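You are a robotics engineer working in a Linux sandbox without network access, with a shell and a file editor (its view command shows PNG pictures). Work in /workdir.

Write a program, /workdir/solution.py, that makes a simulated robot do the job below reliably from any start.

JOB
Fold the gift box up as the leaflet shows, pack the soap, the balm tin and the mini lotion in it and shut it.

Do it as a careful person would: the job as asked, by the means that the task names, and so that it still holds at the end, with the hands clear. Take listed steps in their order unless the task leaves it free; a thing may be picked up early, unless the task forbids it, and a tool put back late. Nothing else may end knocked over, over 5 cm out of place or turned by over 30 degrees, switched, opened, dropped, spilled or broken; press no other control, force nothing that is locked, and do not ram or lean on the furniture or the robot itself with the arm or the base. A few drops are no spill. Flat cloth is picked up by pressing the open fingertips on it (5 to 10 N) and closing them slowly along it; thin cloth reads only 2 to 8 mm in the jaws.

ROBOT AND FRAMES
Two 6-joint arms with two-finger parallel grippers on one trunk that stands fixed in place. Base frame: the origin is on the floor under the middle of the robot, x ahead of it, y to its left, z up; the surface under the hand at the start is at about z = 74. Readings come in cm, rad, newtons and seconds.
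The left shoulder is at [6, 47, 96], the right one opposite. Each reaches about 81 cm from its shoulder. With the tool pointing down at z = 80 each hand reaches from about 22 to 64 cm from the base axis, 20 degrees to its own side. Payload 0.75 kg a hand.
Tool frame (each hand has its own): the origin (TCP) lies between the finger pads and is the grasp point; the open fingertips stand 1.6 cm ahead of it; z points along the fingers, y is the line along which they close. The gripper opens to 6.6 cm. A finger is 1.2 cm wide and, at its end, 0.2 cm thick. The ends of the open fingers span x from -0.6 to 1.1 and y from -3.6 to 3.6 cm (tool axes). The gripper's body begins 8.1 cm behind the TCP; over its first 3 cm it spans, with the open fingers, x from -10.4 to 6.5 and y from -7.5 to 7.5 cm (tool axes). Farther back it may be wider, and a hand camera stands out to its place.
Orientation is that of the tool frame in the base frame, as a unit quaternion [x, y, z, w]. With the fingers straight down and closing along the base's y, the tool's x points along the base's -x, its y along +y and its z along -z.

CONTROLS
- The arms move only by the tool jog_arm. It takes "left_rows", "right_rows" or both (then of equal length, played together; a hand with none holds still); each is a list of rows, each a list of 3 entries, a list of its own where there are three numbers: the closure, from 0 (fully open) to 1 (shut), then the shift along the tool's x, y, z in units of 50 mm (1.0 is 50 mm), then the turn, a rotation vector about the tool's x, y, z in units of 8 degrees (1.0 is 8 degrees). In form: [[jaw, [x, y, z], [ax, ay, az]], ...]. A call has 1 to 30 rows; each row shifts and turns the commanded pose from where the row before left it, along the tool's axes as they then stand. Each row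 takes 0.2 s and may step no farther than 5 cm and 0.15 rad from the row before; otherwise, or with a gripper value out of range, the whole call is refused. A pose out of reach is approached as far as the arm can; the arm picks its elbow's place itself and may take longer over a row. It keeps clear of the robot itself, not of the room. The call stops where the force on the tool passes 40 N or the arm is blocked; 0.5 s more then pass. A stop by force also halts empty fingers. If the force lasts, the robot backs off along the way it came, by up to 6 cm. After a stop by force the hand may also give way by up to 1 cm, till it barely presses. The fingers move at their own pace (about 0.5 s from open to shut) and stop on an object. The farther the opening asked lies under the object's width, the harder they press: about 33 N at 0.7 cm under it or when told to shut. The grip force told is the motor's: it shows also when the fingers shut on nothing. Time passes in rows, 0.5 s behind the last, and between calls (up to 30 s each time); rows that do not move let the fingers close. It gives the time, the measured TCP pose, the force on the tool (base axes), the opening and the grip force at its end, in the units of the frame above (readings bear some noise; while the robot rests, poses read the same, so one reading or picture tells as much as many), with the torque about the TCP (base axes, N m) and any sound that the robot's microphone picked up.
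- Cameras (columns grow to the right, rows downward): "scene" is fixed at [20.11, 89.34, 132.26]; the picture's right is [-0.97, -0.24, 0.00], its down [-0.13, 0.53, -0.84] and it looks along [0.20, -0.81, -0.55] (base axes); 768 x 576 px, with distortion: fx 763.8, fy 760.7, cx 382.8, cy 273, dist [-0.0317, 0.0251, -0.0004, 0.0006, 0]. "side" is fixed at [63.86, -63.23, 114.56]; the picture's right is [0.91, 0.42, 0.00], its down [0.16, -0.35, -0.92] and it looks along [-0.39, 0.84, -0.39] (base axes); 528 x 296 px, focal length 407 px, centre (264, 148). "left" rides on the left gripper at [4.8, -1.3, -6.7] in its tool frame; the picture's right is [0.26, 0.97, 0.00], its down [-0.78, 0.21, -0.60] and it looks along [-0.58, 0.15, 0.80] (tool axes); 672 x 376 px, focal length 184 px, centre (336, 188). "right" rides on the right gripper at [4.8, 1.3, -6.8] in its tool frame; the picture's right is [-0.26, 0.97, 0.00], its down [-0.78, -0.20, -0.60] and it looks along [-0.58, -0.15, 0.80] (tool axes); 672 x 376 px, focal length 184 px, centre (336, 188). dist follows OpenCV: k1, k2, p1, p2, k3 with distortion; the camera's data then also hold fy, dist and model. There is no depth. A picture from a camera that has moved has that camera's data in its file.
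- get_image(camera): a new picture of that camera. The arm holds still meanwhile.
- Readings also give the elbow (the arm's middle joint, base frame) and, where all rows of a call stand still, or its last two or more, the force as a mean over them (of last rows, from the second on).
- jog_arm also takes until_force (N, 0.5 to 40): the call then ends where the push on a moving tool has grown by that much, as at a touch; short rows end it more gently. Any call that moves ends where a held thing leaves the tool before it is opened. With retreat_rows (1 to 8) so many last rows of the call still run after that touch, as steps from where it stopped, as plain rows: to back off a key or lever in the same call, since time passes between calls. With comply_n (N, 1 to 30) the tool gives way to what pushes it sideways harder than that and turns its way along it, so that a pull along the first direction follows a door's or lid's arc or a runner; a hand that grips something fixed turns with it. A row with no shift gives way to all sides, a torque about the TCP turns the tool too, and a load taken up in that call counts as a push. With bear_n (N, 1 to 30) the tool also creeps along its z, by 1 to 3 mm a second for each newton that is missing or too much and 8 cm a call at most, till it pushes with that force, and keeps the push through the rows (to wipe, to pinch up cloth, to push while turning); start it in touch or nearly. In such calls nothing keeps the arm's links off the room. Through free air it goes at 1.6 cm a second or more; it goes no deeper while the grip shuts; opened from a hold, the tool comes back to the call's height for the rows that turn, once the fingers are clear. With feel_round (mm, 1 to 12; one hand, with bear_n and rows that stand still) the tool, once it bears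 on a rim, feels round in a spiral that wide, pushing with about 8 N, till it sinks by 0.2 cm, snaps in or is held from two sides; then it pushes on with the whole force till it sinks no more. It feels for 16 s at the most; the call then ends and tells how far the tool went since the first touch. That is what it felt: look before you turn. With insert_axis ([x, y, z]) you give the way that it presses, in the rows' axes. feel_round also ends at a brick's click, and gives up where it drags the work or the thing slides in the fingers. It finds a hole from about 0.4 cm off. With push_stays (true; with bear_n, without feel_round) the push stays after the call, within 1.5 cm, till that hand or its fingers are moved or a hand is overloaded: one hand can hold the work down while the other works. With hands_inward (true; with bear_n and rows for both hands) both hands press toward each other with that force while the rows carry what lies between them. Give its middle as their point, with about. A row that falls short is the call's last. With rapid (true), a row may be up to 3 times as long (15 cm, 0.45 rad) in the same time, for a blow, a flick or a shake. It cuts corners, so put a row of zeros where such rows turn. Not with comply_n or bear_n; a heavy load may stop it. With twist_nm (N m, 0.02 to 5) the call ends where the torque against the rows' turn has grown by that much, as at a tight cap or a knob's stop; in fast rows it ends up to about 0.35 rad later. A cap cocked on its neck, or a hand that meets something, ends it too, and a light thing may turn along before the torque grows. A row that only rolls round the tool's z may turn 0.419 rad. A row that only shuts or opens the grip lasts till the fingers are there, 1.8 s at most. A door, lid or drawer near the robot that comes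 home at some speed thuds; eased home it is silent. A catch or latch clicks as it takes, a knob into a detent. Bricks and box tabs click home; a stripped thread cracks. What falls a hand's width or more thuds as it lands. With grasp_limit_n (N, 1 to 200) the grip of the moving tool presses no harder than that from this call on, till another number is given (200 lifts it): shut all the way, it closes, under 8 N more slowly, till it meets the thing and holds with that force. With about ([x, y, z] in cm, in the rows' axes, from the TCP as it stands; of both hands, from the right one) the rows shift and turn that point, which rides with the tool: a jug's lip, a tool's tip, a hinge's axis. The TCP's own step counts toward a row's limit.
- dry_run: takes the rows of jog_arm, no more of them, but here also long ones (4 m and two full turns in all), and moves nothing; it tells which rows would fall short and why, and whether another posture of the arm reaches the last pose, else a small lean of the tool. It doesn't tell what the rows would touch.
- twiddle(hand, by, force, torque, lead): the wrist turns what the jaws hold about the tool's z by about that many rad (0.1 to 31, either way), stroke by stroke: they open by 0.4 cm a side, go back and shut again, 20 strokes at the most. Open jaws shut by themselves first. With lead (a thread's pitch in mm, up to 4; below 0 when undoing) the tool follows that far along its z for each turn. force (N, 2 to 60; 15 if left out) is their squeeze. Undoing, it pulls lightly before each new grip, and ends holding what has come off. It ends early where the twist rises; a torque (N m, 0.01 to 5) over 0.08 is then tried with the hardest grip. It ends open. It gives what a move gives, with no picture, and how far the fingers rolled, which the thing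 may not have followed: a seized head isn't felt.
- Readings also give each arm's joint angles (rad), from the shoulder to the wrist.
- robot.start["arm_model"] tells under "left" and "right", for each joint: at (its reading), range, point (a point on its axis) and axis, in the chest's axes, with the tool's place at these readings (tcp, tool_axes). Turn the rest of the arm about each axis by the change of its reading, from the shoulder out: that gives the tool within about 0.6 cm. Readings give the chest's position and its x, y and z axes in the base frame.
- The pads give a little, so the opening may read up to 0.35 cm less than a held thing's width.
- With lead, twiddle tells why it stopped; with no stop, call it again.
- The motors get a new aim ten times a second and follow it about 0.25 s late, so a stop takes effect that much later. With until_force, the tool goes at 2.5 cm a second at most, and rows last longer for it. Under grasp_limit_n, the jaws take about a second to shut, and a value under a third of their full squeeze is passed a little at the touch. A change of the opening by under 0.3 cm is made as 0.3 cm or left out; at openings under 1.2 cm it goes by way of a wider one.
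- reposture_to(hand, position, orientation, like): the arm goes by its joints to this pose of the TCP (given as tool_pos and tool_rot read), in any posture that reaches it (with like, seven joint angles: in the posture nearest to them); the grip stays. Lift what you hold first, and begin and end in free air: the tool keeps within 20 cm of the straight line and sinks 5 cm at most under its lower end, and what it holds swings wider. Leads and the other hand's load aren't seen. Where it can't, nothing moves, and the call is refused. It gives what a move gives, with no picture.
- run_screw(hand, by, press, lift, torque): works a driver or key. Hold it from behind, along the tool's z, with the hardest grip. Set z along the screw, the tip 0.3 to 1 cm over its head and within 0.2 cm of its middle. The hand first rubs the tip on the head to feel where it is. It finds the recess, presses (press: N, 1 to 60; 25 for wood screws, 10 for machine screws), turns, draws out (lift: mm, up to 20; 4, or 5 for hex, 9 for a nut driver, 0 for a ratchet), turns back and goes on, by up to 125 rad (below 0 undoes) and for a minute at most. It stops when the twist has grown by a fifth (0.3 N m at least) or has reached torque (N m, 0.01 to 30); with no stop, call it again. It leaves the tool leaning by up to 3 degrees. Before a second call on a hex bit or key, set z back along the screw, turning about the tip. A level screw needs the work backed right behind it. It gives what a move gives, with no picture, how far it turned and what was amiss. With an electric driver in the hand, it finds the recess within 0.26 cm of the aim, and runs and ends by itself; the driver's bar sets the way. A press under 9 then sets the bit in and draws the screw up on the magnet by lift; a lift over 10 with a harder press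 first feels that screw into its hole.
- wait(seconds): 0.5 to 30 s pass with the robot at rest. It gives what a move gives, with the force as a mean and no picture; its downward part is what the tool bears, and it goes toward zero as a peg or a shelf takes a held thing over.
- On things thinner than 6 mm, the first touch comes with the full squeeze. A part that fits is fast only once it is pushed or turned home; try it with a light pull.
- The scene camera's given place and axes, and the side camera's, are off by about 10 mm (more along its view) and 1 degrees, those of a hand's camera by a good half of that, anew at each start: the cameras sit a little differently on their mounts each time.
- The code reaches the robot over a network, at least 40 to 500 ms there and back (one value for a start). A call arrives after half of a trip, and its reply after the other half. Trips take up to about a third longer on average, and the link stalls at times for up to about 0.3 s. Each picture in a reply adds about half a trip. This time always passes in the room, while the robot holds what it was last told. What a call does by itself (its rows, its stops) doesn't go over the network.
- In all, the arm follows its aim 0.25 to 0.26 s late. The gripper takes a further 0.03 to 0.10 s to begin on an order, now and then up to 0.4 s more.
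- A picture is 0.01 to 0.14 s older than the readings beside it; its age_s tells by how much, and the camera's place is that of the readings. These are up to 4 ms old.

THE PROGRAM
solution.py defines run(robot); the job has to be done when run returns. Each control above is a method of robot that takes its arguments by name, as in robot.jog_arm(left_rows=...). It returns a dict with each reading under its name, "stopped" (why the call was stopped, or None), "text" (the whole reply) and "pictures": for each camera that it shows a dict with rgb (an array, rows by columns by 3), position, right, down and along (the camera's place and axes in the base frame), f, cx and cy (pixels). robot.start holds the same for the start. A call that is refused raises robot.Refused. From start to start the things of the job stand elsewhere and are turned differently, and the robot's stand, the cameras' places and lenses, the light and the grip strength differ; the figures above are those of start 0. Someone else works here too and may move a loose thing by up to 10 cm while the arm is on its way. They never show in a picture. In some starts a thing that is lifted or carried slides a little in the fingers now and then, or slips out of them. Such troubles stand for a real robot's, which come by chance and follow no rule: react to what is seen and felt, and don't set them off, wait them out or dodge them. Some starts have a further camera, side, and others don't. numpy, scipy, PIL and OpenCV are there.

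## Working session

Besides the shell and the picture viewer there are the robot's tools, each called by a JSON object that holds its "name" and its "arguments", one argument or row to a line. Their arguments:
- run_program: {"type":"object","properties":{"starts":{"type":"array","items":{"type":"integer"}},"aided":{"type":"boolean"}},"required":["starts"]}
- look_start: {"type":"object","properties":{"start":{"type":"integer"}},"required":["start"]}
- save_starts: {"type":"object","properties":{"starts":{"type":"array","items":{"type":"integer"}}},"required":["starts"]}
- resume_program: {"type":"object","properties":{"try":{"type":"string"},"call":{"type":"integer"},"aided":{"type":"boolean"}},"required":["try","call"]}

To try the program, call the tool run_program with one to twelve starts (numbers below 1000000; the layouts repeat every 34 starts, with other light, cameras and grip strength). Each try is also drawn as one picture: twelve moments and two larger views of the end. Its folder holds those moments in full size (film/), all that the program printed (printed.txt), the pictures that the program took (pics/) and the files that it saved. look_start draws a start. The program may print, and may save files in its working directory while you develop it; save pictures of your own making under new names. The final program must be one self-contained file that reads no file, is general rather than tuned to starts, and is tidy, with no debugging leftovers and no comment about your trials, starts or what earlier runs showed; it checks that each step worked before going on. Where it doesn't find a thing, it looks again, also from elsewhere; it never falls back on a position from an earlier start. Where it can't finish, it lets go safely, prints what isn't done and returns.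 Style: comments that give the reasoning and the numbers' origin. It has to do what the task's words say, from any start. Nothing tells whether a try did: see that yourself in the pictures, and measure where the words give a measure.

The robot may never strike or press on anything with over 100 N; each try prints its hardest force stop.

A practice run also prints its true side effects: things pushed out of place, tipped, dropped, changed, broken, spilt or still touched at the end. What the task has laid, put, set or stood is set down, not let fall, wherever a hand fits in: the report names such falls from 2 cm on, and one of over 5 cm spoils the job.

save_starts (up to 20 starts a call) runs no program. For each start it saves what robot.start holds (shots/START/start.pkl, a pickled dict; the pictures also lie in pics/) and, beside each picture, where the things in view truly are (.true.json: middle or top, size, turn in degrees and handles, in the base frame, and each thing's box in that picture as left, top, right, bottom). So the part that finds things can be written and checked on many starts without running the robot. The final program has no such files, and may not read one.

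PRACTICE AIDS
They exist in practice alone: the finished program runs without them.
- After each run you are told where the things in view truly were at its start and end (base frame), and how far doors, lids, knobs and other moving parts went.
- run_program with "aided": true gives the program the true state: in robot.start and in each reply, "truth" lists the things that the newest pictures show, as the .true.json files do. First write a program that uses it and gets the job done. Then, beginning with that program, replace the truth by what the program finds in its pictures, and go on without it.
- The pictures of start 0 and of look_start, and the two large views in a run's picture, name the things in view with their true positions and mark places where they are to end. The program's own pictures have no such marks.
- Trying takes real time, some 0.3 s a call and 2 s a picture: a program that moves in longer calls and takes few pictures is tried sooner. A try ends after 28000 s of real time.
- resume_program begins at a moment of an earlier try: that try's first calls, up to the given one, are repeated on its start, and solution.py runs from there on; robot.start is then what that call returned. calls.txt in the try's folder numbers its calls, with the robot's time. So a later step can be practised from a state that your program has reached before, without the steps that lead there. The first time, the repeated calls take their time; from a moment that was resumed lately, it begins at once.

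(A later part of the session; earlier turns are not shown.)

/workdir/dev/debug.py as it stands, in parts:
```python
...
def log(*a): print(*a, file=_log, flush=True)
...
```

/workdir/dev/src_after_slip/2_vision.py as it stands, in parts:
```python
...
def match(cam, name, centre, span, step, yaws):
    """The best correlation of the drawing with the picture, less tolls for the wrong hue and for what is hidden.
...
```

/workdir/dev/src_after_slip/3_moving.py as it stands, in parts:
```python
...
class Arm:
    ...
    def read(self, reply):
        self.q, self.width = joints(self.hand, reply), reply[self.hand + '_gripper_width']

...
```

```bash
cd /workdir; cat src/5_job.py
```

```text
# ---------------------------------------------------------------------------------------- packing and shutting

class Job(Folder):
    # Side by side, each with its length along X. They leave room for a finger beside each, and keep 1 cm from the
    # side walls and the front wall, where the wings and the flap come down.
    PLACES = {'soap': (-3.2, -1.4), 'tin': (4.4, -1.4), 'lotion': (0.5, 3.7)}
    STAND = (39, 17.5, 15)          # the box's place and heading, which leave bare table before it
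    RELAY = V(35, 1.5, TABLE)       # where the hands pass things on if it is free: before the box, in reach of both
    GRIP = 0.7      # height of the fingertips over what a thing lies on
    # For things at the end of the reach, the mildest first: the hand's lean along the thing and across it, and a
    # skew of the jaws, which turn the thing as they shut.
    GRIPS = sorted(itertools.product(range(-40, 41, 8), range(-12, 13, 6), range(-36, 37, 12)),
                   key=lambda grip: np.abs(grip) @ (1, 3, 1.5))

    def sweep(self, arm, y, leans):
        """Pictures of the table round y. The fingers leave only a strip of the view free, so the hand pans outward."""
        self.up(arm, 21)
        for outward in leans:
            arm.travel(V(38, y, 95), lean(-outward, 0, -EX), TIP, OPEN)
            self.go(settle=True)
            yield self.picture(arm.hand)

    def views(self, point):
        """Pictures of one place from both hands, each leaning toward its shoulder, and from the scene camera."""
        cams = []
        for arm, other, leans in ((self.left, self.right, (5, 30)), (self.right, self.left, (15, 35))):
            self.park(other, 19)
            way = unit((SHOULDER[arm.hand] - point) * (1, 1, 0))
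            for R in (frame(-EZ * cosd(angle) - way * sind(angle), way) for angle in leans):
                if arm.reaches(point - 23 * R[:, 2], R):
                    self.up(arm, 19)
                    arm.travel(point - 23 * R[:, 2], R, TIP, OPEN)
                    self.go(settle=True)
                    cams.append(self.picture(arm.hand))
        self.park(self.right)
        return cams + [self.picture('scene')]

    def read_labels(self, name):
        """The point under a thing that lies label up, and its heading, looked for from place to place; or None."""
        for arm, y in ((self.right, -8), (self.left, 14), (self.right, -28), (self.left, 34)):
            self.park(self.left if arm is self.right else self.right)
            for cam in self.sweep(arm, y, (20, 0, 38)):
                if found := find_lying(cam, name, V(44, y), 26):
                    return found
            if found := find_lying(self.picture('scene'), name, V(44, 0), 40):
                return found
        return None

    def search(self, name, places):
        """A thing's middle and axes, however it lies, where it shows best of these places; or None."""
        sure = 0.25 if name == 'tin' else 0.6       # see find_body
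        best = (0.6 * sure,)
        for point in (V(x, y, TABLE) for x, y in places):
            body = find_body(self.views(point), name, self.world.poses(self.world.x), point, 10)
            best = max(best, body, key=lambda body: body[0])
            if best[0] > sure:
                break
        return best[1:] or None

    def locate(self, name):
        """The point under a thing and its heading. One that stands on edge is first laid flat."""
        for _ in range(5):
            body = name in self.last_known and self.search(name, [self.last_known.pop(name)[:2]])
            if not body and (found := self.read_labels(name)):
                return found
            body = body or self.search(name, itertools.product((34, 49), (17, 0, -17, 34)))
            if not body:
                raise Stuck(f'the {name} is not to be seen')
            middle, axes = body
            if abs(axes[2, 2]) > cosd(45):      # let go at that slant, it falls flat by itself
                under = V(*middle[:2], max(TABLE, middle[2] - GOODS[name][0][2] / 2))
                return under, math.degrees(math.atan2(axes[1, 0], axes[0, 0]))
            self.shove(name, middle, axes, 2)
        raise Stuck(f'the {name} does not lie flat')

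    def inside(self, point, margin=0):
        x, y, _ = self.local(point)
        return abs(x) < HALF_X + margin and abs(y) < HALF_Y + margin

    def leeway(self, point, way):
        """How far it is from a point to a wall, going this way: 9 at most. Between its ears the back is open."""
        steps = np.arange(0, 9, 0.1)
        x, y, _ = self.local(point + steps[:, None] * way).T
        hollow = (abs(x) < 8.5) & (y > -6.15) & ((y < 6.4) | (abs(x) < 2.6))
        return steps[(abs(x) < 8.8) & (y > -7.05) & (y < 6.7) & ~hollow].min(initial=9)

    def hemmed_in(self, name, under, R):
        """Whether a wall is in the way of the open fingers, whose outer faces slope by 23 degrees."""
        need = GOODS[name][0][1] / 2 + 0.4 + math.tan(math.radians(23)) * max(0, TABLE + FRONT - 1.3 - under[2])
        return any(self.leeway(under + x * R[:, 0], y * R[:, 1]) < need for x in (-0.9, 0.9) for y in (-1, 1))

    def shove(self, name, middle, axes, k):
        """Push a thing along its axis k, by its upper edge, so that it comes off a wall or falls flat."""
        way = unit(axes[:, k] * (1, 1, 0))
        way = max(way, -way, key=lambda w: self.leeway(middle, w) + 0.01 * w @ (self.RELAY - middle))
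        body = skin(name)[0] @ axes.T
        depth, top = -(body @ way).min(), middle[2] + body[:, 2].max()
        gap = self.leeway(middle, -way) - depth
        if gap >= 2:                                # the shut fingers push, their leading face upright
            opening, leans, behind, sink, push = 0, (-15, 0), depth + 0.9, 1.1, 3
        elif top > TABLE + 4.4:                     # as high as the wall: a finger on its top draws it over
            opening, leans, behind, sink, push = 0, (0, -15), -0.4, 0, 3.5
        elif gap > 0.9 and self.inside(middle):     # a push would take the box along, so the jaws spread the gap
            opening, leans, behind, sink, push = 0, (20, 10), depth + gap - 0.5, 0.9, 1
        else:                                       # astride the wall, one finger wedges down between the two
            opening, leans, behind, sink, push = OPEN, (8, 0, -10), depth + gap, 1.3, 3
        start = V(*middle[:2], top - sink) - behind * way
        stances = [(arm, frame(-EZ * cosd(angle) - way * sind(angle), side * np.cross(EZ, way)))
                   for angle in leans for arm in self.arms for side in (1, -1)]
        arm, R = next(((arm, R) for arm, R in stances
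                       if all(arm.reaches(start + (along - opening / 2) * way, R) for along in (0, push))),
                      (self.right, self.B @ self.reaching(self.right, self.local(start))))
        self.park(self.right if arm is self.left else self.left)
        above = V(*start[:2], max(top + 0.5, TABLE + 4.2))      # if it can, the finger meets the wall from the side
        self.over(arm, self.local(above + 0.5 * way), self.B.T @ R, TIP + EY * np.sign(R[:, 1] @ way) * opening / 2,
                  opening, 12)
        self.to(arm, self.local(above), n=2)
        self.to(arm, self.local(start), force=-3 * EZ, step=0.6)
        self.to(arm, self.local(start + push * way), force=-3 * EZ, opening=opening or 2 * (push == 1), n=6)
        self.up(arm, 10)
        self.go()
        self.last_known[name] = middle + 3 * way
        self.look_at_lid()

    def turn_lengthwise(self, name, under, yaw):
        """Far out, the hand has to lean, and can then grip only what points toward the shoulder.

        A fingertip pushes the thing's farther end outward; it pivots a fifth of its length short of its middle.
        """
        arm, (length, width, _) = self.right, GOODS[name][0]
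        outward, along = unit((under - SHOULDER['right']) * (1, 1, 0)), rz(yaw) @ EX
        along *= np.sign(along @ outward)
        sense = np.sign(np.cross(along, outward)[2])
        lever = (0.7 * length - 1) * along - (width / 2 + 1) * rz(90 * sense) @ along + 0.8 * EZ
        path = [self.local(under - 0.2 * length * along + rz(sense * angle) @ lever) for angle in range(0, 51, 10)]
        path = [(point, R) for point in path for R in [self.reaching(arm, point)]
                if arm.reaches(self.base(point), self.B @ R)]
        if name == 'tin' or along @ outward > cosd(25) or len(path) < 3:
            raise Stuck(f'the {name} is out of reach')
        self.over(arm, *path[0], lowest_tip(path[0][1]), 0)
        for pose in (*path[1:], path[-2]):
            self.to(arm, *pose, n=2)
        self.up(arm)
        self.go()

    def lies_packed(self, name, under, yaw):
        """On the floor, and clear of where the wings and the flap come down."""
        length, width, _ = GOODS[name][0]
        c, s = abs(cosd(yaw - self.world.yaw)), abs(sind(yaw - self.world.yaw))
        half = V(length, width) / 2 if name == 'tin' else V(length * c + width * s, length * s + width * c) / 2
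        middle = self.local(under)[:2]
        return under[2] < TABLE + 1 and all(middle - half > (-7.9, -5.4)) and all(middle + half < (7.9, 6.8))

    def bare_spot(self):
        """Bare table that both hands reach, with as much room round it as a thing and the open fingers need."""
        cams = [self.picture('scene'), *self.sweep(self.right, -2, (0, 20))]
        views = [top_view(cam, cam['tone'], V(38, 0, TABLE), 22, 0.5) for cam in cams]
        bare = np.any([is_table(cv2.blur(tone, (3, 3))) for tone, _ in views], 0)
        room, cells = cv2.distanceTransform(bare.astype(np.uint8), cv2.DIST_L2, 5) * 0.5, views[0][1]
        left, right = (np.linalg.norm((cells - shoulder)[..., :2], axis=2) for shoulder in SHOULDER.values())
        far = (left > 57) | (right > 62)        # the left hand has to stand upright there
        score = np.minimum(room, 6) - 0.05 * np.linalg.norm(cells - self.RELAY, axis=2) - 9 * (far | (cells[..., 0] < 30))
        return cells.reshape(-1, 3)[score.argmax()]

    def plan(self, arm, name, under, yaw, goal):
        """The most upright grip that reaches both the thing and the goal: the hand's orientation at each, or None."""
        def reaches(point, R):
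            return arm.reaches(point + self.GRIP * EZ, R) and arm.reaches(point + 7 * EZ, R)

        def bearing(point):
            return math.degrees(math.atan2(*(point - SHOULDER[arm.hand])[1::-1]))

        def twist(point, R):
            return abs(arm.solve(point + self.GRIP * EZ, R)[5])

        into_box = goal[2] > TABLE
        for along, across, skew in self.GRIPS[:1] if into_box else self.GRIPS:
            if (GOODS[name][0][1] + 1.2 * abs(sind(skew))) / cosd(skew) > OPEN - 1:
                continue
            pairs = []
            for heading in range(0, 360, 30) if name == 'tin' else (yaw, yaw + 180):
                pick = rz(heading + skew) @ rot(EX, across) @ rot(EY, along) @ DOWN
                puts = ([self.B @ DOWN, self.B @ rz(180) @ DOWN] if into_box
                        else [rz(bearing(goal) - bearing(under)) @ pick])
                pairs += [(pick, put) for put in puts if reaches(under, pick) and reaches(goal, put)]
            if pairs:
                return min(pairs, key=lambda pair: (self.hemmed_in(name, under, pair[0]),
                                                    twist(under, pair[0]) + twist(goal, pair[1])))
        return None

    def hover(self, arm, name, under, R):
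        """Go over a thing and look at it from close by."""
        self.over(arm, self.local(under + 6.2 * EZ), self.B.T @ R, TIP, OPEN)
        return self.spot(self.picture(arm.hand), name, under)

    def spot(self, cam, name, under):
        """Find a thing that lies flat where it is expected, by its label or else by its colours; or near by."""
        found = find_good(cam, name, under, 1.2, 0.65)
        if not found:
            mean, middle, axes = find_body([cam], name, self.world.poses(self.world.x), under, 2, level=True)
            if mean > 0.4:
                found = V(*middle[:2], under[2]), math.degrees(math.atan2(axes[1, 0], axes[0, 0]))
        found = found or find_lying(cam, name, under, 12)
        if found:
            self.last_known[name] = found[0]
        return found

    def lift_to(self, arm, point, R, height):
        self.up(arm, height)
        arm.travel(V(*point[:2], TABLE + height), R, pace=0.5)
        self.go(settle=True)

    def lower(self, arm, point, R):
        self.over(arm, point, R, TIP, None, 0)
        if self.at(arm, measured=True)[2] > point[2] + 1:
            raise Bumped('something is in the way')

    def set_down(self, arm, point, R):
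        self.lower(arm, point + 0.5 * EZ, R)
        self.to(arm, point, force=-2 * EZ)
        self.go()
        self.to(arm, opening=arm.width + 0.9, n=3)
        self.up(arm, 10)
        self.go()

    def check_box(self):
        """The box is still where it was."""
        was = self.origin
        self.world.moved(1, 3)
        seen = self.world.explain([self.picture('scene'), self.picture('left')], {}, False)
        self.origin, self.B = self.world.box()
        if not seen or norm(self.origin - was) > 1.5:
            raise Bumped('the box has moved')

    @staticmethod
    def check_grip(arm, name):
        if not -0.7 < arm.width - GOODS[name][0][1] < 1.2:
            raise Bumped(f'the {name} is not in the hand')

    def grasp(self, arm, name, point, R):
        """Take a thing across its width. Tells whether the fingers got down beside it."""
        if self.inside(point, 4):       # there is little room
            self.to(arm, opening=GOODS[name][0][1] + 0.9, n=2)
        try:
            self.lower(arm, self.local(point), self.B.T @ R)
        except Bumped:
            self.let_go()
            return False
        self.to(arm, opening=0, n=4)
        self.go()
        self.check_grip(arm, name)
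        return True

    def carry(self, arm, name, under, yaw, goal, pick, put):
        """Pick a thing up and set it down at goal; after a mishap, where it came from. Tells whether it went."""
        grip = EZ * max(self.GRIP, 0.2 + abs(pick[2, 1]) * OPEN / 2 + abs(pick[2, 0]) * 0.6)
        if not self.grasp(arm, name, under + grip, pick):
            self.shove(name, under + EZ * GOODS[name][0][2] / 2, rz(yaw), 0)
            return False
        # Gently and low, in case it slips out: 1.2 cm over the walls, or over the other things.
        height = self.local(under + grip)[2] + (6.2 if self.inside(under) or self.inside(goal) else 3.5)
        try:
            self.lift_to(arm, goal, put, height)
            self.check_grip(arm, name)
            self.set_down(arm, self.local(goal + grip), self.B.T @ put)
        except Bumped:
            if arm.opening == 0 and arm.width > 2:
                arm.restart(arm.sent)
                self.lift_to(arm, under, pick, height)
                self.set_down(arm, self.local(under + grip), self.B.T @ pick)
            raise
        finally:
            self.last_known[name] = self.base(self.at(arm, measured=True))
        return True

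    def advance(self, name, found):
        """Bring a thing one stage on. Gives where it is then seen, and whether it was set down in the box.

        Only the right hand reaches the board and only the left one stands upright over the box, so they relay.
        """
        left, right = self.arms
        goal = self.base((*self.PLACES[name], CARD))
        arm = left if self.plan(left, name, *found, goal) else right
        self.park(right if arm is left else left)
        if arm is right:
            goal = self.bare_spot()
        for _ in range(3):
            was, plan = found[0], self.plan(arm, name, *found, goal)
            if not plan:
                if arm is right:
                    self.turn_lengthwise(name, *found)
                return self.spot(self.picture(arm.hand), name, was), False
            if self.hemmed_in(name, was, plan[0]):
                self.shove(name, was + EZ * GOODS[name][0][2] / 2, self.B if name == 'tin' else rz(found[1]), 1)
                return None, False
            found = self.hover(arm, name, was, plan[0])
            if not found:
                break
            plan = self.plan(arm, name, *found, goal)
            if plan and norm((found[0] - was)[:2]) < 1.5:
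                if arm is left:
                    self.check_box()
                if not self.carry(arm, name, *found, goal, *plan):
                    return None, False
                if arm is left:
                    self.check_box()
                return self.spot(self.picture(arm.hand), name, goal), arm is left
        return found, False

    def pack_good(self, name):
        found = None
        for _ in range(12):
            try:
                self.stand_box(*self.STAND)
                found, boxed = self.advance(name, found or self.locate(name))
                if boxed and found and self.lies_packed(name, *found):
                    return
            except Bumped:
                found = None
                self.let_go()
                self.look_at_lid()

    def pack(self):
        """All three are looked at in the end; if one isn't in, those that lie off their places are packed anew."""
        astray = list(GOODS)
        for _ in range(3):
            for name in astray:
                self.pack_good(name)
            self.up(self.left)
            self.left.travel(self.base((0, 2, 14)), self.B @ rz(90) @ DOWN, TIP, OPEN)
            self.go(settle=True)
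            cam = self.picture('left')
            found = {name: self.spot(cam, name, self.base((*self.PLACES[name], CARD))) for name in GOODS}
            missing = [name for name in GOODS if not (found[name] and self.lies_packed(name, *found[name]))]
            if not missing:
                return
            astray = [name for name in GOODS
                      if name in missing or norm(self.local(found[name][0])[:2] - self.PLACES[name]) > 1]
        raise Stuck(f'the {missing[0]} is not in the box')

    # ---- shutting. Angles are the lid's against the table: 0 is wide open, 180 shut.

    @staticmethod
    def on_lid(angle, radius, gap=0):
        """A point over the lid's outside. The back wall rises with the lid till it meets its ears, at 87."""
        return (V(0, HALF_Y, CARD / 2) + rot(EX, min(angle, 87)) @ EY * BACK
                + rot(EX, angle) @ V(0, radius, -CARD / 2 - gap))

    def push_lid(self, angle, start=45, back=0, n=2):
        """The left hand's front finger on the lid, ever nearer its crease, which leaves room for the right hand."""
        radius = np.interp(angle, (50, 145), (11.5, 5.3))
        R = rot(EX, -np.interp(angle, (50, 90, 150, 168), (52, 44, 44, 38))) @ DOWN
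        force = rot(EX, angle) @ EZ * np.interp(angle - start, (0, 45), (0, 20)) / radius - EY * back
        self.to(self.left, self.on_lid(angle, radius), R, TIP - EY * np.sign(R[1, 1]) * 3.5, force, n=n)

    def push_flap(self, lid, heading, force, gap=0, n=2):
        """The right fingertip on the flap, as far out as the front wall lets it.

        It pushes toward the lid's crease, so that the lid is neither drawn shut nor open.
        """
        edge, Q = self.on_lid(lid, LID, -CARD / 2), rot(EX, heading)
        point = edge + Q @ V(0, min(2.9, edge[2] - 6.3), -CARD / 2 - gap)
        self.to(self.right, point, tip=TIP - EX * np.interp(heading, (215, 235), (0, 0.6)),
                force=force * unit(self.on_lid(lid, 0) - point), n=n)

    LID_HAND = lean(-10, -45)       # the right hand, leaning out of the lid's way

    def lower_lid(self):
        """The left hand brings the lid over till the wings dip in, while the right one holds the box back."""
        left, right = self.arms
        (hinge, along, normal), start = self.lid(), self.lid_angle()
        R = rot(EX, -52) @ DOWN
        self.over(left, hinge + 16 * along - 2.6 * normal, R, TIP - EY * np.sign(R[1, 1]) * 3.5, OPEN, 21)
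        self.to(left, hinge + 11.5 * along - 2.1 * normal)
        self.go(settle=True)
        self.over(right, (0, -6.55, 5.8), self.LID_HAND, lowest_tip(self.LID_HAND), 0)
        self.to(right, (0, -6.55, 4.95), force=-18 * EZ)
        self.go()
        for angle in np.linspace(start, 144, 13):
            self.push_lid(angle, start)
            self.to(right, force=(0, np.interp(angle, (45, 90, 120, 144), (1, 5, 5, 1)), -18), n=2)
        self.go()
        self.to(right)
        self.to(right, (0, -10, 7), n=3)
        self.go()

    def tuck_flap(self, start):
        """The flap rests too far out to clear the front wall, so it is held past square while the lid goes down.

        The left hand's rear finger then stands behind the back wall and takes the push.
        """
        left, right = self.arms
        heading = start + self.world.angle('flap')
        self.push_lid(start, n=5)
        self.to(right, (0, -11, 11))
        self.go(settle=True)
        self.push_flap(start, heading, 0, gap=1.2, n=None)
        self.go(settle=True)
        for share in np.linspace(0, 1, 6):
            self.push_flap(start, heading + (262 - heading) * share, 7 * share)
            self.push_lid(start, back=4 * share)
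        self.go()
        for angle in np.linspace(start, 166, 5)[1:]:        # at 163 the flap's edge passes the wall's top
            self.push_flap(angle, np.interp(angle, (150, 162), (262, 270)), 8, n=3)
            self.push_lid(angle, back=5, n=3)
        self.go()
        self.to(right, (0, -8, 8))
        self.push_lid(166, n=3)
        self.to(right, (0, -7.5, 10))
        self.to(right, self.on_lid(166, 11.3, 1.2), tip=lowest_tip(self.LID_HAND))
        self.go()
        self.to(right, self.on_lid(166, 11.3))
        self.go()
        self.to(left, self.at(left) + (0, 1, 1.5), n=4)

    def press_lid(self):
        """Nothing stops the lid at the rim, so it is pressed only till it is level. Tells whether it got there."""
        right, level = self.right, self.on_lid(180, 11.5)
        for force in (1, 3, 5, 8):
            self.to(right, level, force=-force * EZ, n=6)
            self.go()
            above = self.at(right, measured=True)[2] - level[2]
            if above < 0.35 or above > 2.8:     # so high, the flap stands on the wall
                break
        self.robot.wait(seconds=5)
        self.up(right, 12)
        self.up(self.left, 14)
        self.go()
        return above < 0.6

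    def lid_angle(self):
        return self.world.angle('back_wall') + self.world.angle('lid')

    def shut(self):
        level = False

        def act():
            nonlocal level
            if self.lid_angle() < 90:
                self.stand_box(*self.STAND)
            level, start = False, self.lid_angle()
            self.doubts = {'back_wall': (32, 88), 'lid': (0, 96)}
            if start < 140:
                self.lower_lid()
            else:
                R = rot(EX, -40) @ DOWN
                self.over(self.left, self.on_lid(150, 5.3) + (0, 1, 1), R, TIP - EY * np.sign(R[1, 1]) * 3.5, OPEN, 14)
                self.over(self.right, (0, -11, 11), self.LID_HAND, TIP, 0, 11)
            self.tuck_flap(np.clip(start, 150, 163))
            level = self.press_lid()
            for crease, angle in (('back_wall', 87), ('lid', 92 if level else 77), ('flap', 88)):
                self.world.folded(crease, angle, 3)
            self.park(self.right)
            self.look_at_lid()

        self.park(self.right)
        self.look_at_lid()
        # The finger tells that the lid got level, the pictures that it stayed: they show that to about 8 degrees.
        self.repeat('the lid is not shut', 4, lambda: level and self.lid_angle() > 169, act)

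    def clear(self):
        self.park(self.left, 22)
        self.park(self.right)

    STEPS = ('survey', 'place_blank', 'raise_sides', 'fold_ears', 'crease_front', 'roll_front', 'raise_back',
             'fold_lid_tabs', 'pack', 'shut', 'clear')


def run(robot):
    job = Job(robot)
    for k, step in enumerate(job.STEPS):
        try:
            getattr(job, step)()
        except (Stuck, Bumped, robot.Refused) as trouble:
            job.let_go()
            print(f'Stopped: {trouble}. Not done: {", ".join(job.STEPS[k:])}.')
            return
    print('The box is folded, packed and shut.')
```

```bash
cd /workdir; cat dev/debug.py; W=230 dev/ls runs/081_start200 raise_sides | head -150
```

```text
# ================================================================ development only
import sys, pickle, base64
np.set_printoptions(precision=2, suppress=True, linewidth=200)
_log = open('log.txt', 'w')
def log(*a): print(*a, file=_log, flush=True)
RESUME = None
D = dict(calls=0, T={}, t0=None, step=0, text='', t=0)
def _short(n): return 'gw' if n == 'far_wing' else ''.join(w[0] for w in n.split('_'))
_f = lambda v, d=1: ','.join(f'{x:.{d}f}' for x in v)
class Spy:
    def __init__(s, r): s.r, s.start, s.Refused = r, r.start, r.Refused; s.note(r.start)
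    def note(s, r):
        D['t'] = r.get('t', D['t'])
        for t in D['T'].values(): t['old'] = 1
        for t in r.get('truth') or []:
            D['T'][t['name'].replace('gift box ', '').replace('right', 'far').replace('left', 'near').replace('lid wing', 'wing').replace('tuck ', '').replace('lid flap', 'flap').replace('balm ', '').replace('mini ', '').replace(' ', '_')] = dict(t)
    def __getattr__(s, n):
        def call(**k):
            r = getattr(s.r, n)(**k); D['calls'] += 1; s.note(r); D['last'] = r if n != 'get_image' else D.get('last')
            D['text'] += ' '.join(l for l in r['text'].split('\n') if l and not l.startswith(('t:', 't ', 'left_', 'right_', 'chest', 'left joints', 'right joints', 'stops so'))) if n != 'get_image' else ''
            return r
        return call
def _truth(j):
    T = D['T']
    if 'gift_box' not in T: return ''
    b = T['gift_box']; e = V(*b['centre'][:2], b['yaw']) - V(*j.origin[:2], j.world.yaw)
    if D['t0'] is not None: e -= D['t0']
    return _f(e) + (f" T{b['tilt']}" if b['tilt'] else '') + ' ' + ' '.join(f"{_short(n)}={t['now']:.0f}" + '?' * t.get('old', 0) for n, t in sorted(T.items()) if 'now' in t and abs(t['now']) > 2.5)
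def _who():
    f = sys._getframe(2); names = []
    while f and len(names) < 2:
        if f.f_code.co_name not in ('act', '<lambda>', '_go', '_look', '_repeat', 'repeat', 'fold'): names.append(f.f_code.co_name)
        f = f.f_back
    return '<'.join(names)
_go0, _look0, _repeat0, _fit0, _find0, _pg0 = Hands.go, Hands.look, Folder.repeat, World.fit, find_good, Job.pack_good
def _go(s, settle=False, **k):
    arms = [a for a in s.arms if a.rows]; who = _who(); goal = {a: a.meant for a in arms}; err = ''
    try: return _go0(s, settle, **k)
    except Bumped as e: err = f' BUMPED {e}'; raise
    finally:
        if arms and (err or D['text'] or settle and max(norm(a.pose(a.q)[0] - a.pose(goal[a])[0]) for a in arms) > 1.3 or not who.startswith(('over<', 'park', 'overlook', 'calibrate'))):
            out = f"#{D['calls']} {who}"
            for a in arms:
                now = s.at(a, measured=True); p, R = a.pose(goal[a])
                out += f" {a.hand[0]} {_f(now)} e {_f(now - (p + R @ a.tip - s.origin) @ s.B)} F {_f(V(*D['last'][a.hand + '_contact_force']) @ s.B, 0)}" + (f" w{a.width:.2f}" if a.width < 6.4 else '')
            log(out, '|', _truth(s), D['text'][:300], err)
        D['text'] = ''
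def _fit(w, cam, *a):
    ok = _fit0(w, cam, *a); D['fits'] = D.get('fits', '') + (cam['name'][0].upper() if ok else cam['name'][0] + '!'); return ok
_ex0 = World.explain
def _explain(w, cams, doubts, wide):
    pickle.dump(dict(x=w.x, P=w.P, mount=w.mount, doubts=doubts, wide=wide, T=D['T'], t0=D['t0'], cams=[{k: v for k, v in c.items() if k != 'tone'} for c in cams]), open(f"ex{D['calls']}.pkl", 'wb'))
    return _ex0(w, cams, doubts, wide)
World.explain = _explain
def _look(s, *a, **k):
    D['fits'] = ''
    try: _look0(s, *a, **k)
    finally:
        W = s.world; T = D['T']; bad = [f"{_short(n)}{W.angle(n) - T[n]['now']:+.0f}" for n in CREASES if n in T and not T[n].get('old') and abs(W.angle(n) - T[n]['now']) > 4]
        log(f"#{D['calls']} LOOK {D['fits']} at {_f((*s.origin[:2], W.yaw))}", ' '.join(f'{_short(n)}={W.angle(n):.0f}' for n in (s.doubts or CREASES) if s.doubts or abs(W.angle(n)) > 2.5), 'OFF ' + ' '.join(bad) if bad else '', '|', _truth(s))
def _findgood(cam, name, around, span, *a):
    r = _find0(cam, name, around, span, *a); t = D['T'].get(name)
    if span < 2 or span > 2 and r is not None: log(f"#{D['calls']} FIND {name} {cam['name']} span {span} z {around[2]:.1f}", 'none' if r is None else f'{_f(r[0])} yaw {r[1]:.0f}', f"| {_f(V(*t['centre']) - V(*(D['t0'][:2] if D['t0'] is not None else (0, 0)), 0))} yaw {t['yaw']} T{t.get('tilt')}{'?' * t.get('old', 0)}" if t else '')
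    return r
def _save(j, tag, more=None):
    W = j.world
    pickle.dump(dict(x=W.x, P=W.P, mount=W.mount, cal=W.calibrating, arms=[{k: v for k, v in a.__dict__.items() if k != 'world'} for a in j.arms], origin=j.origin, B=j.B,
                     pinch=j.pinching and j.pinching.hand, attrs={k: v for k, v in j.__dict__.items() if k not in ('robot', 'world', 'left', 'right', 'arms', 'pinching')}, D={k: v for k, v in D.items() if k != 'last'}, more=more), open(f"{tag}{D['calls']}.pkl", 'wb'))
def _repeat(s, what, tries, done, act):
    def act2(): _save(s, 'w'); log(f"-- #{D['calls']} t={D['t']:.0f} try: {what}"); return act()
    return _repeat0(s, what, tries, done, act2)
def _pg(s, name):
    if D.get('skip') and name != D['skip']: return
    D['skip'] = name; _save(s, 'w'); D['skip'] = None; log(f"-- #{D['calls']} t={D['t']:.0f} pack {name}"); return _pg0(s, name)
_fb0 = find_body
def find_body(cams, name, poses, around, span, level=False):
    r = _fb0(cams, name, poses, around, span, level); t = D['T'].get(name)
    if t:
        pickle.dump(dict(cams=[{k: v for k, v in c.items() if k != 'tone'} for c in cams], T=t, t0=D['t0'], name=name, around=around, poses=poses, span=span, level=level), open(f"b{D['calls']}.pkl", 'wb'))
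    log(f"#{D['calls']} BODY {name} n{len(cams)} sc {r[0]:.2f} {_f(r[1])} T{np.degrees(np.arccos(min(1, abs(r[2][2, 2])))):.0f}", f"| {_f(V(*t['centre']) - V(*D['t0'][:2], 0))} T{t['tilt']}{'?' * t.get('old', 0)}" if t else '')
    return r
_pic0 = Hands.picture
def _pic(s, name):
    cam = _pic0(s, name)
    if s.STEPS[D['step']] == 'pack': pickle.dump(dict(cam={k: v for k, v in cam.items() if k != 'tone'}, T={n: D['T'].get(n) for n in GOODS}, t0=D['t0']), open(f"g{D['calls']}.pkl", 'wb'))
    return cam
Hands.picture = _pic
Hands.go, Hands.look, Folder.repeat, World.fit, find_good, Job.pack_good = _go, _look, _repeat, _fit, _findgood, _pg
STOP = None
def run(robot):
    import traceback
    if RESUME:
        S = pickle.loads(base64.b64decode(RESUME)); D.update(S['D']); robot = Spy(robot)
        job = Job.__new__(Job); W = job.world = World.__new__(World); W.x, W.P, W.mount, W.calibrating = S['x'], S['P'], S['mount'], S['cal']
        job.robot, job.origin, job.B = robot, S['origin'], S['B']; job.left, job.right = job.arms = [Arm.__new__(Arm), Arm.__new__(Arm)]
        for a, d in zip(job.arms, S['arms']): a.__dict__.update(d, world=W)
        job.clicks = 0; job.last_known = {}; job.__dict__.update(S['attrs']); job.pinching = S['pinch'] and getattr(job, S['pinch'])
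    else:
        robot = Spy(robot); job = Job(robot)
    for k, step in list(enumerate(job.STEPS))[D['step']:]:
        if step == STOP: break
        D['step'] = k; _save(job, 'w'); log(f"== #{D['calls']} t={D['t']:.0f} {step}")
        try:
            getattr(job, step)()
            if step == 'survey':
                x = job.world.x
                if 'gift_box' in D['T']: D['t0'] = V(*D['T']['gift_box']['centre'][:2], 0) - V(*job.origin[:2], 0)
                log('cal', D['fits'], np.degrees(x[:6]).round(1), np.degrees(x[15:21]).round(1), D['t0'], _f((*job.origin[:2], job.world.yaw)))
        except (Stuck, Bumped, robot.Refused) as trouble:
            log('STOPPED', step, repr(trouble), [f'{f.name}:{f.lineno}' for f in traceback.extract_tb(trouble.__traceback__)][-4:]); job.let_go(); print('stopped at', step, trouble); return
    log('FINISHED', f"t={D['t']:.0f}", _truth(job)); print('finished')
== #58 t=85 raise_sides
-- #58 t=85 try: the far side does not stay folded
#61 hold<act2 r -1.0,-6.1,0.0 e -0.0,-0.1,-0.3 F -6,-8,25 w0.00 | -0.2,0.0,0.2   
#64 butt<pry l 14.2,-2.0,-0.1 e 0.3,-0.0,0.1 F 1,-1,1 | -0.1,0.0,0.2   
#65 butt<pry l 14.4,-1.4,-0.2 e 0.5,0.6,-0.1 F 4,1,0 w4.08 | -0.5,0.2,1.2   
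#66 pry<act2 l 10.4,-2.7,0.9 e -2.4,-1.3,-0.9 F 4,-3,-2 w3.93 r -1.1,-5.9,0.1 e -0.1,0.1,-0.1 F -11,-5,24 w0.00 | -0.7,0.3,3.2   
#67 pry<act2 l 14.1,-1.6,0.9 e 0.0,-0.2,0.1 F 6,-3,-2 r -1.1,-5.9,0.0 e -0.1,0.1,-0.3 F -3,-4,25 w0.00 | -0.7,0.3,3.2   
#69 LOOK SLSLSL at 41.4,19.4,5.4  | -0.2,0.1,0.6 
-- #69 t=104 try: the far side does not stay folded
#72 butt<pry l 13.8,-2.0,-0.0 e -0.1,0.0,0.1 F -7,3,6 | -0.1,0.1,0.6   
#73 butt<pry l 14.3,-1.7,0.0 e 0.5,0.3,0.1 F 6,0,0 w4.75 | -0.2,0.1,0.6   
#74 butt<pry l 13.5,-1.5,0.2 e 0.6,0.5,0.0 F 7,-0,-1 w4.04 | -0.4,0.2,1.6   
#75 pry<act2 l 10.6,-2.8,0.9 e -2.3,-1.3,-0.7 F 3,-3,-2 w3.90 r -1.0,-5.9,0.1 e -0.2,0.3,-0.2 F -5,2,20 w0.00 | -0.5,0.2,2.6   
#76 pry<act2 l 14.2,-1.8,0.9 e 0.1,-0.3,0.2 F 4,-3,-1 r -1.0,-5.9,0.1 e -0.2,0.3,-0.2 F -2,-0,22 w0.00 | -0.5,0.2,2.6   
#78 LOOK SLSLSL at 41.0,19.6,7.4  | -0.1,0.0,0.6 
-- #78 t=115 try: the far side does not stay folded
#81 butt<pry l 13.8,-2.0,-0.1 e -0.0,-0.0,0.1 F -3,2,5 | -0.1,0.0,0.6   
#82 butt<pry l 14.3,-1.8,-0.2 e 0.4,0.2,-0.1 F 7,-1,1 w4.67 | -0.2,0.1,0.6   
#83 pry<act2 l 13.1,-1.5,0.8 e -0.1,0.3,-0.3 F 16,-2,-2 w4.75 r -1.1,-6.0,0.1 e -0.4,0.4,-0.1 F -8,-2,25 w0.00 | -0.4,0.1,1.6  
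#84 pry<act2 l 13.0,-1.4,1.1 e -0.1,0.4,-0.3 F 17,-2,-3 w4.75 | -0.5,0.1,2.6  
#85 pry<act2 l 14.1,-1.7,0.3 e -0.1,0.1,-0.2 F 4,-2,-2 r -1.0,-6.1,0.1 e -0.3,0.4,-0.2 F 0,4,22 w0.00 | -0.5,0.1,2.6   
#87 LOOK SLSLSL at 40.7,19.7,9.5  | -0.2,0.1,0.5 
-- #87 t=125 try: the far side does not stay folded
#90 butt<pry l 14.0,-2.0,-0.1 e 0.1,0.0,0.1 F -0,2,6 | -0.2,0.1,0.5   
#91 butt<pry l 14.3,-1.6,-0.2 e 0.5,0.4,-0.1 F 6,1,1 w4.39 | -0.4,0.1,1.5   
#92 pry<act2 l 12.8,-1.4,1.5 e -0.1,0.3,-0.4 F 16,-3,-3 w4.46 r -1.0,-6.1,0.0 e -0.4,0.4,-0.2 F -10,-3,24 w0.00 | -0.6,0.1,2.5  
#93 pry<act2 l 12.7,-1.3,1.9 e -0.1,0.3,-0.4 F 15,-3,-2 w4.45 | -0.6,0.1,2.5  
#94 pry<act2 l 13.8,-1.9,1.0 e -0.2,-0.3,-0.1 F 3,-2,-2 r -1.1,-6.0,0.1 e -0.5,0.5,-0.2 F -2,-0,23 w0.00 | -0.6,0.1,2.5  
#96 LOOK SLSLSL at 40.2,19.7,11.8  | -0.1,0.0,0.2 fs=8
#99 butt<scoop l 14.1,1.1,-0.1 e 0.2,0.1,0.1 F -0,2,5 | -0.1,0.0,0.2  
#100 butt<scoop l 14.4,1.3,-0.2 e 0.5,0.3,-0.1 F 8,1,1 w4.13 | -0.3,0.1,1.2  
#101 scoop<act2 l 10.5,1.2,3.7 e 0.5,0.2,0.3 F 8,-0,-1 w4.08 | -0.3,0.1,1.2  
#103 LOOK SLSLSL at 40.1,19.7,12.6  | -0.2,0.1,0.4 fs=67
#104 overbend<act2 l 5.6,1.0,2.8 e 0.0,-0.0,0.1 F 9,-2,6 w4.11 | -0.2,0.1,0.4  
#106 overbend<act2 l 9.3,0.1,8.9 e -0.4,-0.3,-0.1 F -0,1,-2 w4.02 | -0.3,0.0,0.4  
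#108 LOOK SLSLSL at 39.9,19.7,13.4  | -0.1,0.0,-0.4 fs=87
-- #108 t=175 try: the near side does not stay folded
-- #108 t=175 try: the blank does not slide into reach
#114 drag<act2 l -0.2,12.2,0.1 e -0.2,0.2,-0.2 F -2,1,10 w0.00 r -6.3,-14.7,0.0 e -0.3,-0.2,-0.3 F -4,-5,19 w0.00 | 0.1,0.1,0.6  
#115 drag<act2 l -0.3,11.9,0.1 e -0.3,-0.1,-0.1 F -5,1,6 w0.00 r -5.6,-15.2,0.1 e 0.4,-0.7,-0.1 F 7,3,9 w0.00 | -0.3,-0.1,5.0  
#116 drag<act2 l 0.0,11.9,10.3 e 0.0,-0.1,0.3 F 1,0,-3 w0.00 r -5.8,-14.0,9.7 e -0.1,0.0,-0.3 F 1,-0,-2 w0.00 | -0.3,0.0,4.0  
#118 LOOK SLSLSL at 40.9,19.5,8.3  | -0.2,0.0,-0.3 fs=86
#121 hold<act2 r -1.1,-6.1,0.1 e -0.1,-0.1,-0.2 F -7,-6,25 w0.00 | -0.2,0.0,-0.3  
#124 butt<pry l -13.9,-2.9,-0.2 e -0.0,0.1,-0.0 F -1,5,7 | -0.1,0.0,-0.3  
#125 butt<pry l -14.1,-3.0,-0.3 e -0.3,0.0,-0.1 F -6,2,5 w4.55 | -0.1,0.0,-0.3  
#126 pry<act2 l -10.7,-2.5,1.9 e 2.1,0.5,0.4 F -1,0,-3 w4.49 r -1.0,-6.0,0.1 e -0.0,-0.0,-0.2 F 4,-2,26 w0.00 | 0.0,0.1,-0.3  
#127 pry<act2 l -13.5,-3.3,1.0 e 0.5,-0.3,0.4 F 1,-1,-2 r -1.0,-6.1,0.1 e -0.0,-0.1,-0.2 F -1,-1,24 w0.00 | 0.0,0.1,-0.3  
#129 LOOK SLSLSL at 41.0,19.5,8.1  | -0.1,0.1,-0.1 fs=86
-- #129 t=216 try: the near side does not stay folded
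#132 butt<pry l -13.7,-3.0,-0.1 e 0.2,-0.0,0.0 F -0,2,4 | -0.1,0.1,-0.1  
#133 butt<pry l -13.9,-3.1,-0.2 e -0.1,-0.1,-0.1 F -6,2,4 w4.91 | -0.0,0.1,-0.1  
#134 pry<act2 l -11.0,-2.5,1.6 e 1.9,0.6,0.4 F 0,1,-3 w4.81 r -1.0,-6.2,0.0 e 0.1,-0.2,-0.2 F 1,-3,23 w0.00 | -0.0,0.0,-0.1  
#135 pry<act2 l -14.0,-3.2,0.6 e -0.0,-0.1,0.2 F 1,-2,-2 r -1.1,-6.2,-0.0 e 0.1,-0.2,-0.3 F -1,0,24 w0.00 | -0.0,0.0,-0.1  
#137 LOOK SLSLSL at 41.1,19.5,8.2  | -0.1,0.1,-0.2 fs=86
-- #137 t=226 try: the near side does not stay folded
#140 butt<pry l -13.8,-3.0,-0.1 e 0.1,0.0,0.1 F -4,5,7 | -0.1,0.1,-0.2  
#141 butt<pry l -14.0,-2.9,-0.2 e -0.2,0.1,-0.1 F -7,2,2 w4.84 | -0.1,0.1,-0.2  
#142 pry<act2 l -13.0,-2.9,1.0 e 0.0,0.0,0.0 F -9,-1,-4 w4.85 r -1.1,-6.1,0.1 e 0.1,-0.1,-0.2 F 2,-3,21 w0.00 | 0.0,0.1,-0.2  
#143 pry<act2 l -13.8,-3.0,0.5 e 0.3,-0.1,0.3 F 1,-1,-3 r -0.9,-6.1,0.1 e 0.3,-0.2,-0.1 F -1,-1,24 w0.00 | 0.1,0.1,-0.2  
#145 LOOK SLSLSL at 41.3,19.5,7.8  | -0.1,0.1,0.2 fs=86
-- #145 t=235 try: the near side does not stay folded
#148 butt<pry l -13.7,-2.9,-0.1 e 0.2,0.1,0.1 F -3,6,7 | -0.1,0.1,0.2  
#149 butt<pry l -14.0,-3.0,-0.3 e -0.1,0.0,-0.2 F -7,3,4 w4.97 | -0.0,0.1,0.2  
#150 pry<act2 l -10.7,-2.3,2.1 e 2.1,0.6,0.4 F -0,0,-2 w4.88 r -1.1,-6.1,0.0 e 0.3,-0.2,-0.2 F 6,1,23 w0.00 | -0.0,0.1,0.2  
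#151 pry<act2 l -13.9,-2.9,0.9 e 0.1,0.1,0.2 F 2,-2,-3 r -1.1,-6.1,0.1 e 0.3,-0.2,-0.1 F -0,-1,23 w0.00 | -0.0,0.1,0.2  
#153 LOOK SLSLSL at 41.4,19.5,7.6  | -0.1,0.1,0.4 fs=86
-- #153 t=244 try: the near side does not stay folded
#156 butt<pry l -13.9,-2.8,-0.1 e -0.0,0.2,0.0 F -2,7,13 | -0.1,0.1,0.4  
#157 butt<pry l -14.0,-2.9,-0.3 e -0.2,0.1,-0.2 F -11,8,12 w4.65 | -0.0,0.1,0.4  
#158 pry<act2 l -10.6,-2.0,1.6 e 2.2,0.9,0.2 F -0,-0,-2 w4.49 r -1.1,-6.2,0.0 e 0.4,-0.3,-0.2 F 5,-1,23 w0.00 | 0.1,-0.0,-0.6  
#159 pry<act2 l -13.3,-3.0,0.8 e 0.7,-0.1,0.3 F 2,-1,-2 r -1.0,-6.1,0.1 e 0.4,-0.2,-0.2 F 0,0,25 w0.00 | 0.1,-0.0,-0.6  
#161 LOOK SLSLSL at 41.6,19.4,7.2  | -0.1,0.0,-0.2 fs=86
-- #161 t=254 try: the near side does not stay folded
#164 butt<pry l -13.8,-2.8,-0.2 e 0.1,0.2,-0.0 F -2,5,8 | -0.1,0.0,-0.2  
#165 butt<pry l -14.0,-2.9,-0.3 e -0.1,0.1,-0.1 F -8,7,12 w4.84 | -0.0,0.0,-0.2  
#166 pry<act2 l -13.1,-2.9,0.9 e -0.1,0.0,-0.1 F -8,-1,-3 w4.84 r -1.1,-6.1,0.0 e 0.5,-0.3,-0.2 F 5,-0,22 w0.00 | -0.0,0.0,-0.2  
#167 pry<act2 l -10.8,-2.3,1.7 e 2.1,0.6,0.4 F 1,0,-3 w4.69 | -0.0,0.0,-0.2  
#168 pry<act2 l -13.8,-3.0,0.6 e 0.1,-0.1,0.2 F 3,-2,-3 r -1.2,-6.1,0.0 e 0.4,-0.3,-0.2 F 1,0,21 w0.00 | -0.0,0.0,-0.2  
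#170 LOOK SLSLSL at 41.7,19.4,7.2  | -0.1,0.1,-0.2 fs=86
-- #170 t=264 try: the near side does not stay folded
#173 butt<pry l -13.9,-3.0,-0.2 e -0.0,0.0,-0.0 F -1,4,7 | -0.1,0.1,-0.2  
#174 butt<pry l -14.2,-3.0,-0.3 e -0.3,0.0,-0.2 F -7,1,3 w4.54 | -0.1,0.1,-0.2  
#175 pry<act2 l -13.0,-2.9,0.9 e 0.1,0.1,-0.0 F -11,-1,-3 w4.68 r -1.1,-6.2,0.1 e 0.6,-0.4,-0.2 F 7,0,20 w0.00 | 0.0,0.1,-0.2  
#176 pry<act2 l -13.0,-2.9,1.1 e 0.0,0.1,-0.1 F -9,-1,-4 w4.63 | 0.0,0.1,-0.2  
#177 pry<act2 l -13.7,-3.0,0.5 e 0.3,-0.0,0.2 F 0,-0,-2 r -1.1,-6.1,0.1 e 0.6,-0.3,-0.2 F 1,-0,24 w0.00 | 0.0,0.1,-0.2  
#179 LOOK SLSLSL at 41.8,19.3,6.8  | -0.1,0.1,0.2 fs=86
-- #179 t=275 try: the near side does not stay folded
#182 butt<pry l -13.6,-3.0,-0.1 e 0.3,0.0,0.0 F -0,3,4 | -0.1,0.1,0.2  
#183 butt<pry l -13.8,-3.0,-0.2 e 0.0,-0.0,-0.1 F -9,6,11 w5.16 | -0.1,0.1,0.2  
#184 pry<act2 l -10.6,-2.2,2.0 e 2.1,0.8,0.3 F -0,1,-2 w5.01 r -1.2,-6.1,0.0 e 0.6,-0.4,-0.2 F 5,0,24 w0.00 | -0.1,0.1,0.2  
#185 pry<act2 l -13.9,-2.9,0.9 e 0.1,0.2,0.2 F 1,-1,-4 r -1.1,-6.2,0.0 e 0.6,-0.4,-0.2 F -0,1,20 w0.00 | -0.1,0.1,0.2  
#187 LOOK SLSLSL at 41.9,19.3,6.8  | -0.1,0.1,0.2 fs=86
-- #187 t=284 try: the near side does not stay folded
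#190 butt<pry l -13.8,-2.9,-0.1 e 0.0,0.1,0.0 F -4,5,11 | -0.1,0.1,0.2  
#191 butt<pry l -14.1,-3.0,-0.3 e -0.2,-0.0,-0.1 F -9,4,7 w4.65 | -0.0,0.0,0.2  
#192 pry<act2 l -10.6,-2.3,1.8 e 2.2,0.7,0.4 F -0,0,-3 w4.55 r -1.1,-6.1,0.1 e 0.7,-0.4,-0.1 F 5,-2,25 w0.00 | -0.0,0.0,0.2  
#193 pry<act2 l -13.4,-3.3,0.8 e 0.6,-0.3,0.3 F 3,-1,-2 r -1.1,-6.1,0.1 e 0.6,-0.4,-0.2 F -0,-2,25 w0.00 | -0.0,0.0,0.2  
#195 LOOK SLSLSL at 41.9,19.3,6.6  | -0.1,0.0,0.4 fs=86
-- #195 t=294 try: the near side does not stay folded
#198 butt<pry l -13.9,-3.0,-0.1 e 0.0,0.0,0.0 F -1,2,4 | -0.1,0.0,0.4  
#199 butt<pry l -14.1,-3.0,-0.3 e -0.2,-0.0,-0.2 F -7,2,5 w4.59 | -0.0,0.0,0.4  
#200 pry<act2 l -12.9,-3.1,0.8 e -0.0,-0.0,-0.2 F -10,-1,-5 w4.71 r -1.2,-6.2,0.0 e 0.7,-0.5,-0.2 F 7,3,21 w0.00 | -0.0,0.0,0.4  
#201 pry<act2 l -10.8,-2.6,1.8 e 2.0,0.4,0.4 F 0,0,-1 w4.51 | -0.0,0.0,0.4  
#202 pry<act2 l -13.3,-3.3,0.8 e 0.6,-0.3,0.3 F 1,-1,-3 r -1.2,-6.2,0.0 e 0.7,-0.5,-0.2 F 1,1,22 w0.00 | -0.0,0.0,0.4  
#204 LOOK SLSLSL at 42.1,19.2,6.6  | -0.1,0.1,0.4 fs=86
-- #204 t=304 try: the near side does not stay folded
#207 butt<pry l -13.7,-3.0,-0.1 e 0.2,-0.0,0.0 F -0,5,6 | -0.1,0.1,0.4  
#208 butt<pry l -14.1,-3.0,-0.3 e -0.2,-0.0,-0.1 F -5,1,3 w4.88 | -0.1,0.1,0.4  
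#209 pry<act2 l -13.1,-3.1,0.9 e 0.0,-0.0,-0.1 F -8,-2,-4 w5.01 r -1.2,-6.1,0.1 e 0.7,-0.5,-0.2 F 5,1,23 w0.00 | -0.1,0.1,0.4  
#210 pry<act2 l -11.2,-2.5,1.6 e 1.9,0.5,0.4 F -0,2,-2 w4.84 | -0.1,0.1,0.4  
#211 pry<act2 l -14.0,-3.3,0.6 e 0.1,-0.2,0.3 F 2,-2,-3 r -1.2,-6.2,0.1 e 0.7,-0.5,-0.2 F -0,-1,22 w0.00 | -0.1,-0.0,0.4  
#213 LOOK SLSLSL at 42.1,19.2,6.6  | -0.1,0.0,0.4 fs=86
-- #213 t=314 try: the near side does not stay folded
#216 butt<pry l -13.8,-2.9,-0.1 e 0.1,0.1,0.0 F -7,12,18 | -0.1,0.0,0.4  
#217 butt<pry l -14.1,-3.1,-0.3 e -0.2,-0.1,-0.1 F -8,4,8 w4.75 | -0.0,0.0,0.4  
#218 pry<act2 l -13.0,-3.0,0.8 e 0.1,0.0,-0.2 F -11,0,-3 w4.88 r -1.2,-6.2,0.0 e 0.8,-0.5,-0.3 F 6,0,21 w0.00 | -0.0,0.0,0.4  
#219 pry<act2 l -13.0,-3.0,1.1 e -0.0,0.1,-0.2 F -9,-1,-4 w4.81 | -0.0,0.0,-0.6  
#220 pry<act2 l -13.6,-3.3,0.7 e 0.5,-0.2,0.4 F 2,-1,-3 r -1.1,-6.2,0.1 e 0.8,-0.5,-0.1 F -2,-2,23 w0.00 | 0.1,0.0,-0.6  
#222 LOOK SLSLSL at 42.2,19.2,6.4  | -0.1,0.1,-0.4 fs=86
STOPPED raise_sides Stuck('the near side does not stay folded') ['raise_side:1268', 'fold:1037', '_repeat:2080', 'repeat:1033']
#223 let_go<run l -13.6,-3.4,0.8 e 0.1,-0.1,0.0 F 1,-1,-1 | -0.2,0.1,-0.4  
#224 let_go<run l -11.2,-0.7,19.7 e -0.1,0.2,-0.3 F 0,0,-2 | -0.2,0.1,-0.4  
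#225 let_go<run r -0.8,-6.1,0.6 e 0.4,0.0,0.4 F -2,-2,1 w1.50 | -0.3,0.1,-0.4  
#226 let_go<run r -2.4,-9.1,11.5 e 0.2,-0.2,-0.5 F 0,0,-3 w2.57 | -0.6,-0.3,-0.4  
```

```bash
cd /workdir; cat > dev/q/pry.py <<'E'
import re,sys,glob
for d in sorted(sum((glob.glob('runs/'+p+'*') for p in sys.argv[1:]),[])):
    try: L=open(d+'/log.txt').read().split('\n')
    except: continue
    out=[];cur=None
    for l in L:
        if 'try: the far side' in l or 'try: the near side' in l: cur=[l.split()[5][0].upper()]; out.append(cur)
        m=re.match(r'#\d+ pry<\S+ l (\S+) e (\S+) F (\S+) w',l)
        if m and cur is not None:
            p=[float(x) for x in m[1].split(',')];e=[float(x) for x in m[2].split(',')];F=m[3].split(',')
            if abs(p[0])<13.3 and abs(float(F[0]))>5.5 and abs(e[0])<1: cur.append(f'{p[2]}/{F[0].lstrip("-")}')
            elif abs(e[0])>1: cur.append('x')
    if out: print(d[5:],' '.join(c[0]+':'+','.join(c[1:]) for c in out))
E
python3 dev/q/pry.py 05 06 07 081 | cut -c1-200
```

```text
052_start1 F:1.1/17,1.8/14 N:1.3/11,1.6/11
052_start12 F:1.1/17,1.8/17 N:x N:0.8/11,1.5/10
052_start29 F:1.2/16,1.6/15 N:x N:1.0/8,1.2/9
052_start3 F:1.5/15,1.8/12 N:1.3/9,1.8/11
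064_start106 F:0.9/16,1.4/15,1.7/15 N:x N:1.0/8,1.3/8
064_start108 F:x F:0.7/14,1.1/17,1.4/17 N:1.2/9,1.7/10
064_start119 F:1.5/16,1.7/16 N:1.5/8,1.6/8
064_start121 F:1.1/16,1.6/16 N:1.4/10,x N:0.9/9,1.3/10
064_start127 F:1.5/15,x F:1.3/15 N:1.1/10,1.7/10
070_start136 F:1.5/16,1.6/16 N:x N: N:0.9/10,x N:0.8/11,1.2/9 N:1.7/9,2.2/8
071_start138 F:1.2/16,1.7/15 N:1.4/11,1.7/10
071_start141 F:1.0/17,x F:1.0/15,1.3/15 N:x N:1.1/9,x N:0.9/10,1.0/9 N:x N:x N:1.0/9,1.1/11 N:x N:x N:1.1/11,x N:0.9/10,1.0/9 N:1.9/9
071_start143 F:1.3/16,1.6/14 N:1.2/9,x N:1.2/8,1.3/7
071_start144 F:1.1/17,1.6/16 N:x N:1.2/11,1.3/11
071_start145 F:1.4/15,1.6/16 N:1.6/7
071_start146 F:1.0/16,1.4/15,1.7/16 N:1.4/10,1.6/10
071_start147 F:0.9/16,1.7/15 N:1.4/11,1.7/10
071_start149 F:1.2/17,1.6/15 N:x N:0.9/10,x N:0.9/8,1.0/9 N:x N:x N:1.0/8,x N:0.8/9,1.0/9 N:1.6/9,1.8/8
071_start150 F:1.3/17,1.4/14,1.4/16 N:1.4/9,1.6/8
081_start200 F:x F:x F:0.8/16,1.1/17 F:1.5/16,1.9/15 N:x N:x N:1.0/9 N:x N:x N:0.9/8,x N:0.9/11,1.1/9 N:x N:x N:0.8/10,x N:0.9/8,x N:0.8/11,1.1/9
081_start201 F:1.0/17,1.6/16 N:x N:1.1/6 N:1.0/9,1.4/8
081_start202 F:1.0/16,1.6/16 N:x N:1.3/9
081_start203 F:0.9/17,1.5/17,1.7/17 N:1.6/10
081_start204 F:x F:0.8/16,1.1/14,1.4/15 N:x N:x N:0.9/8,x N:0.9/10,1.2/11 N:x N:x N:1.0/11,x N:0.9/10,1.2/10 N:1.8/9
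081_start205 F:0.8/16,1.6/17 N:1.4/11,1.6/12
081_start206 F:0.9/16,1.7/18 N:x N: N:1.1/11,1.4/10 N:1.0/10,1.5/10
081_start207 F:1.4/16,1.7/16 N:1.0/8,1.6/8
081_start208 F:0.9/16,1.5/12,1.7/15 N:1.4/9,1.7/9
081_start209 F:0.8/17,1.6/13 N:1.6/9
```

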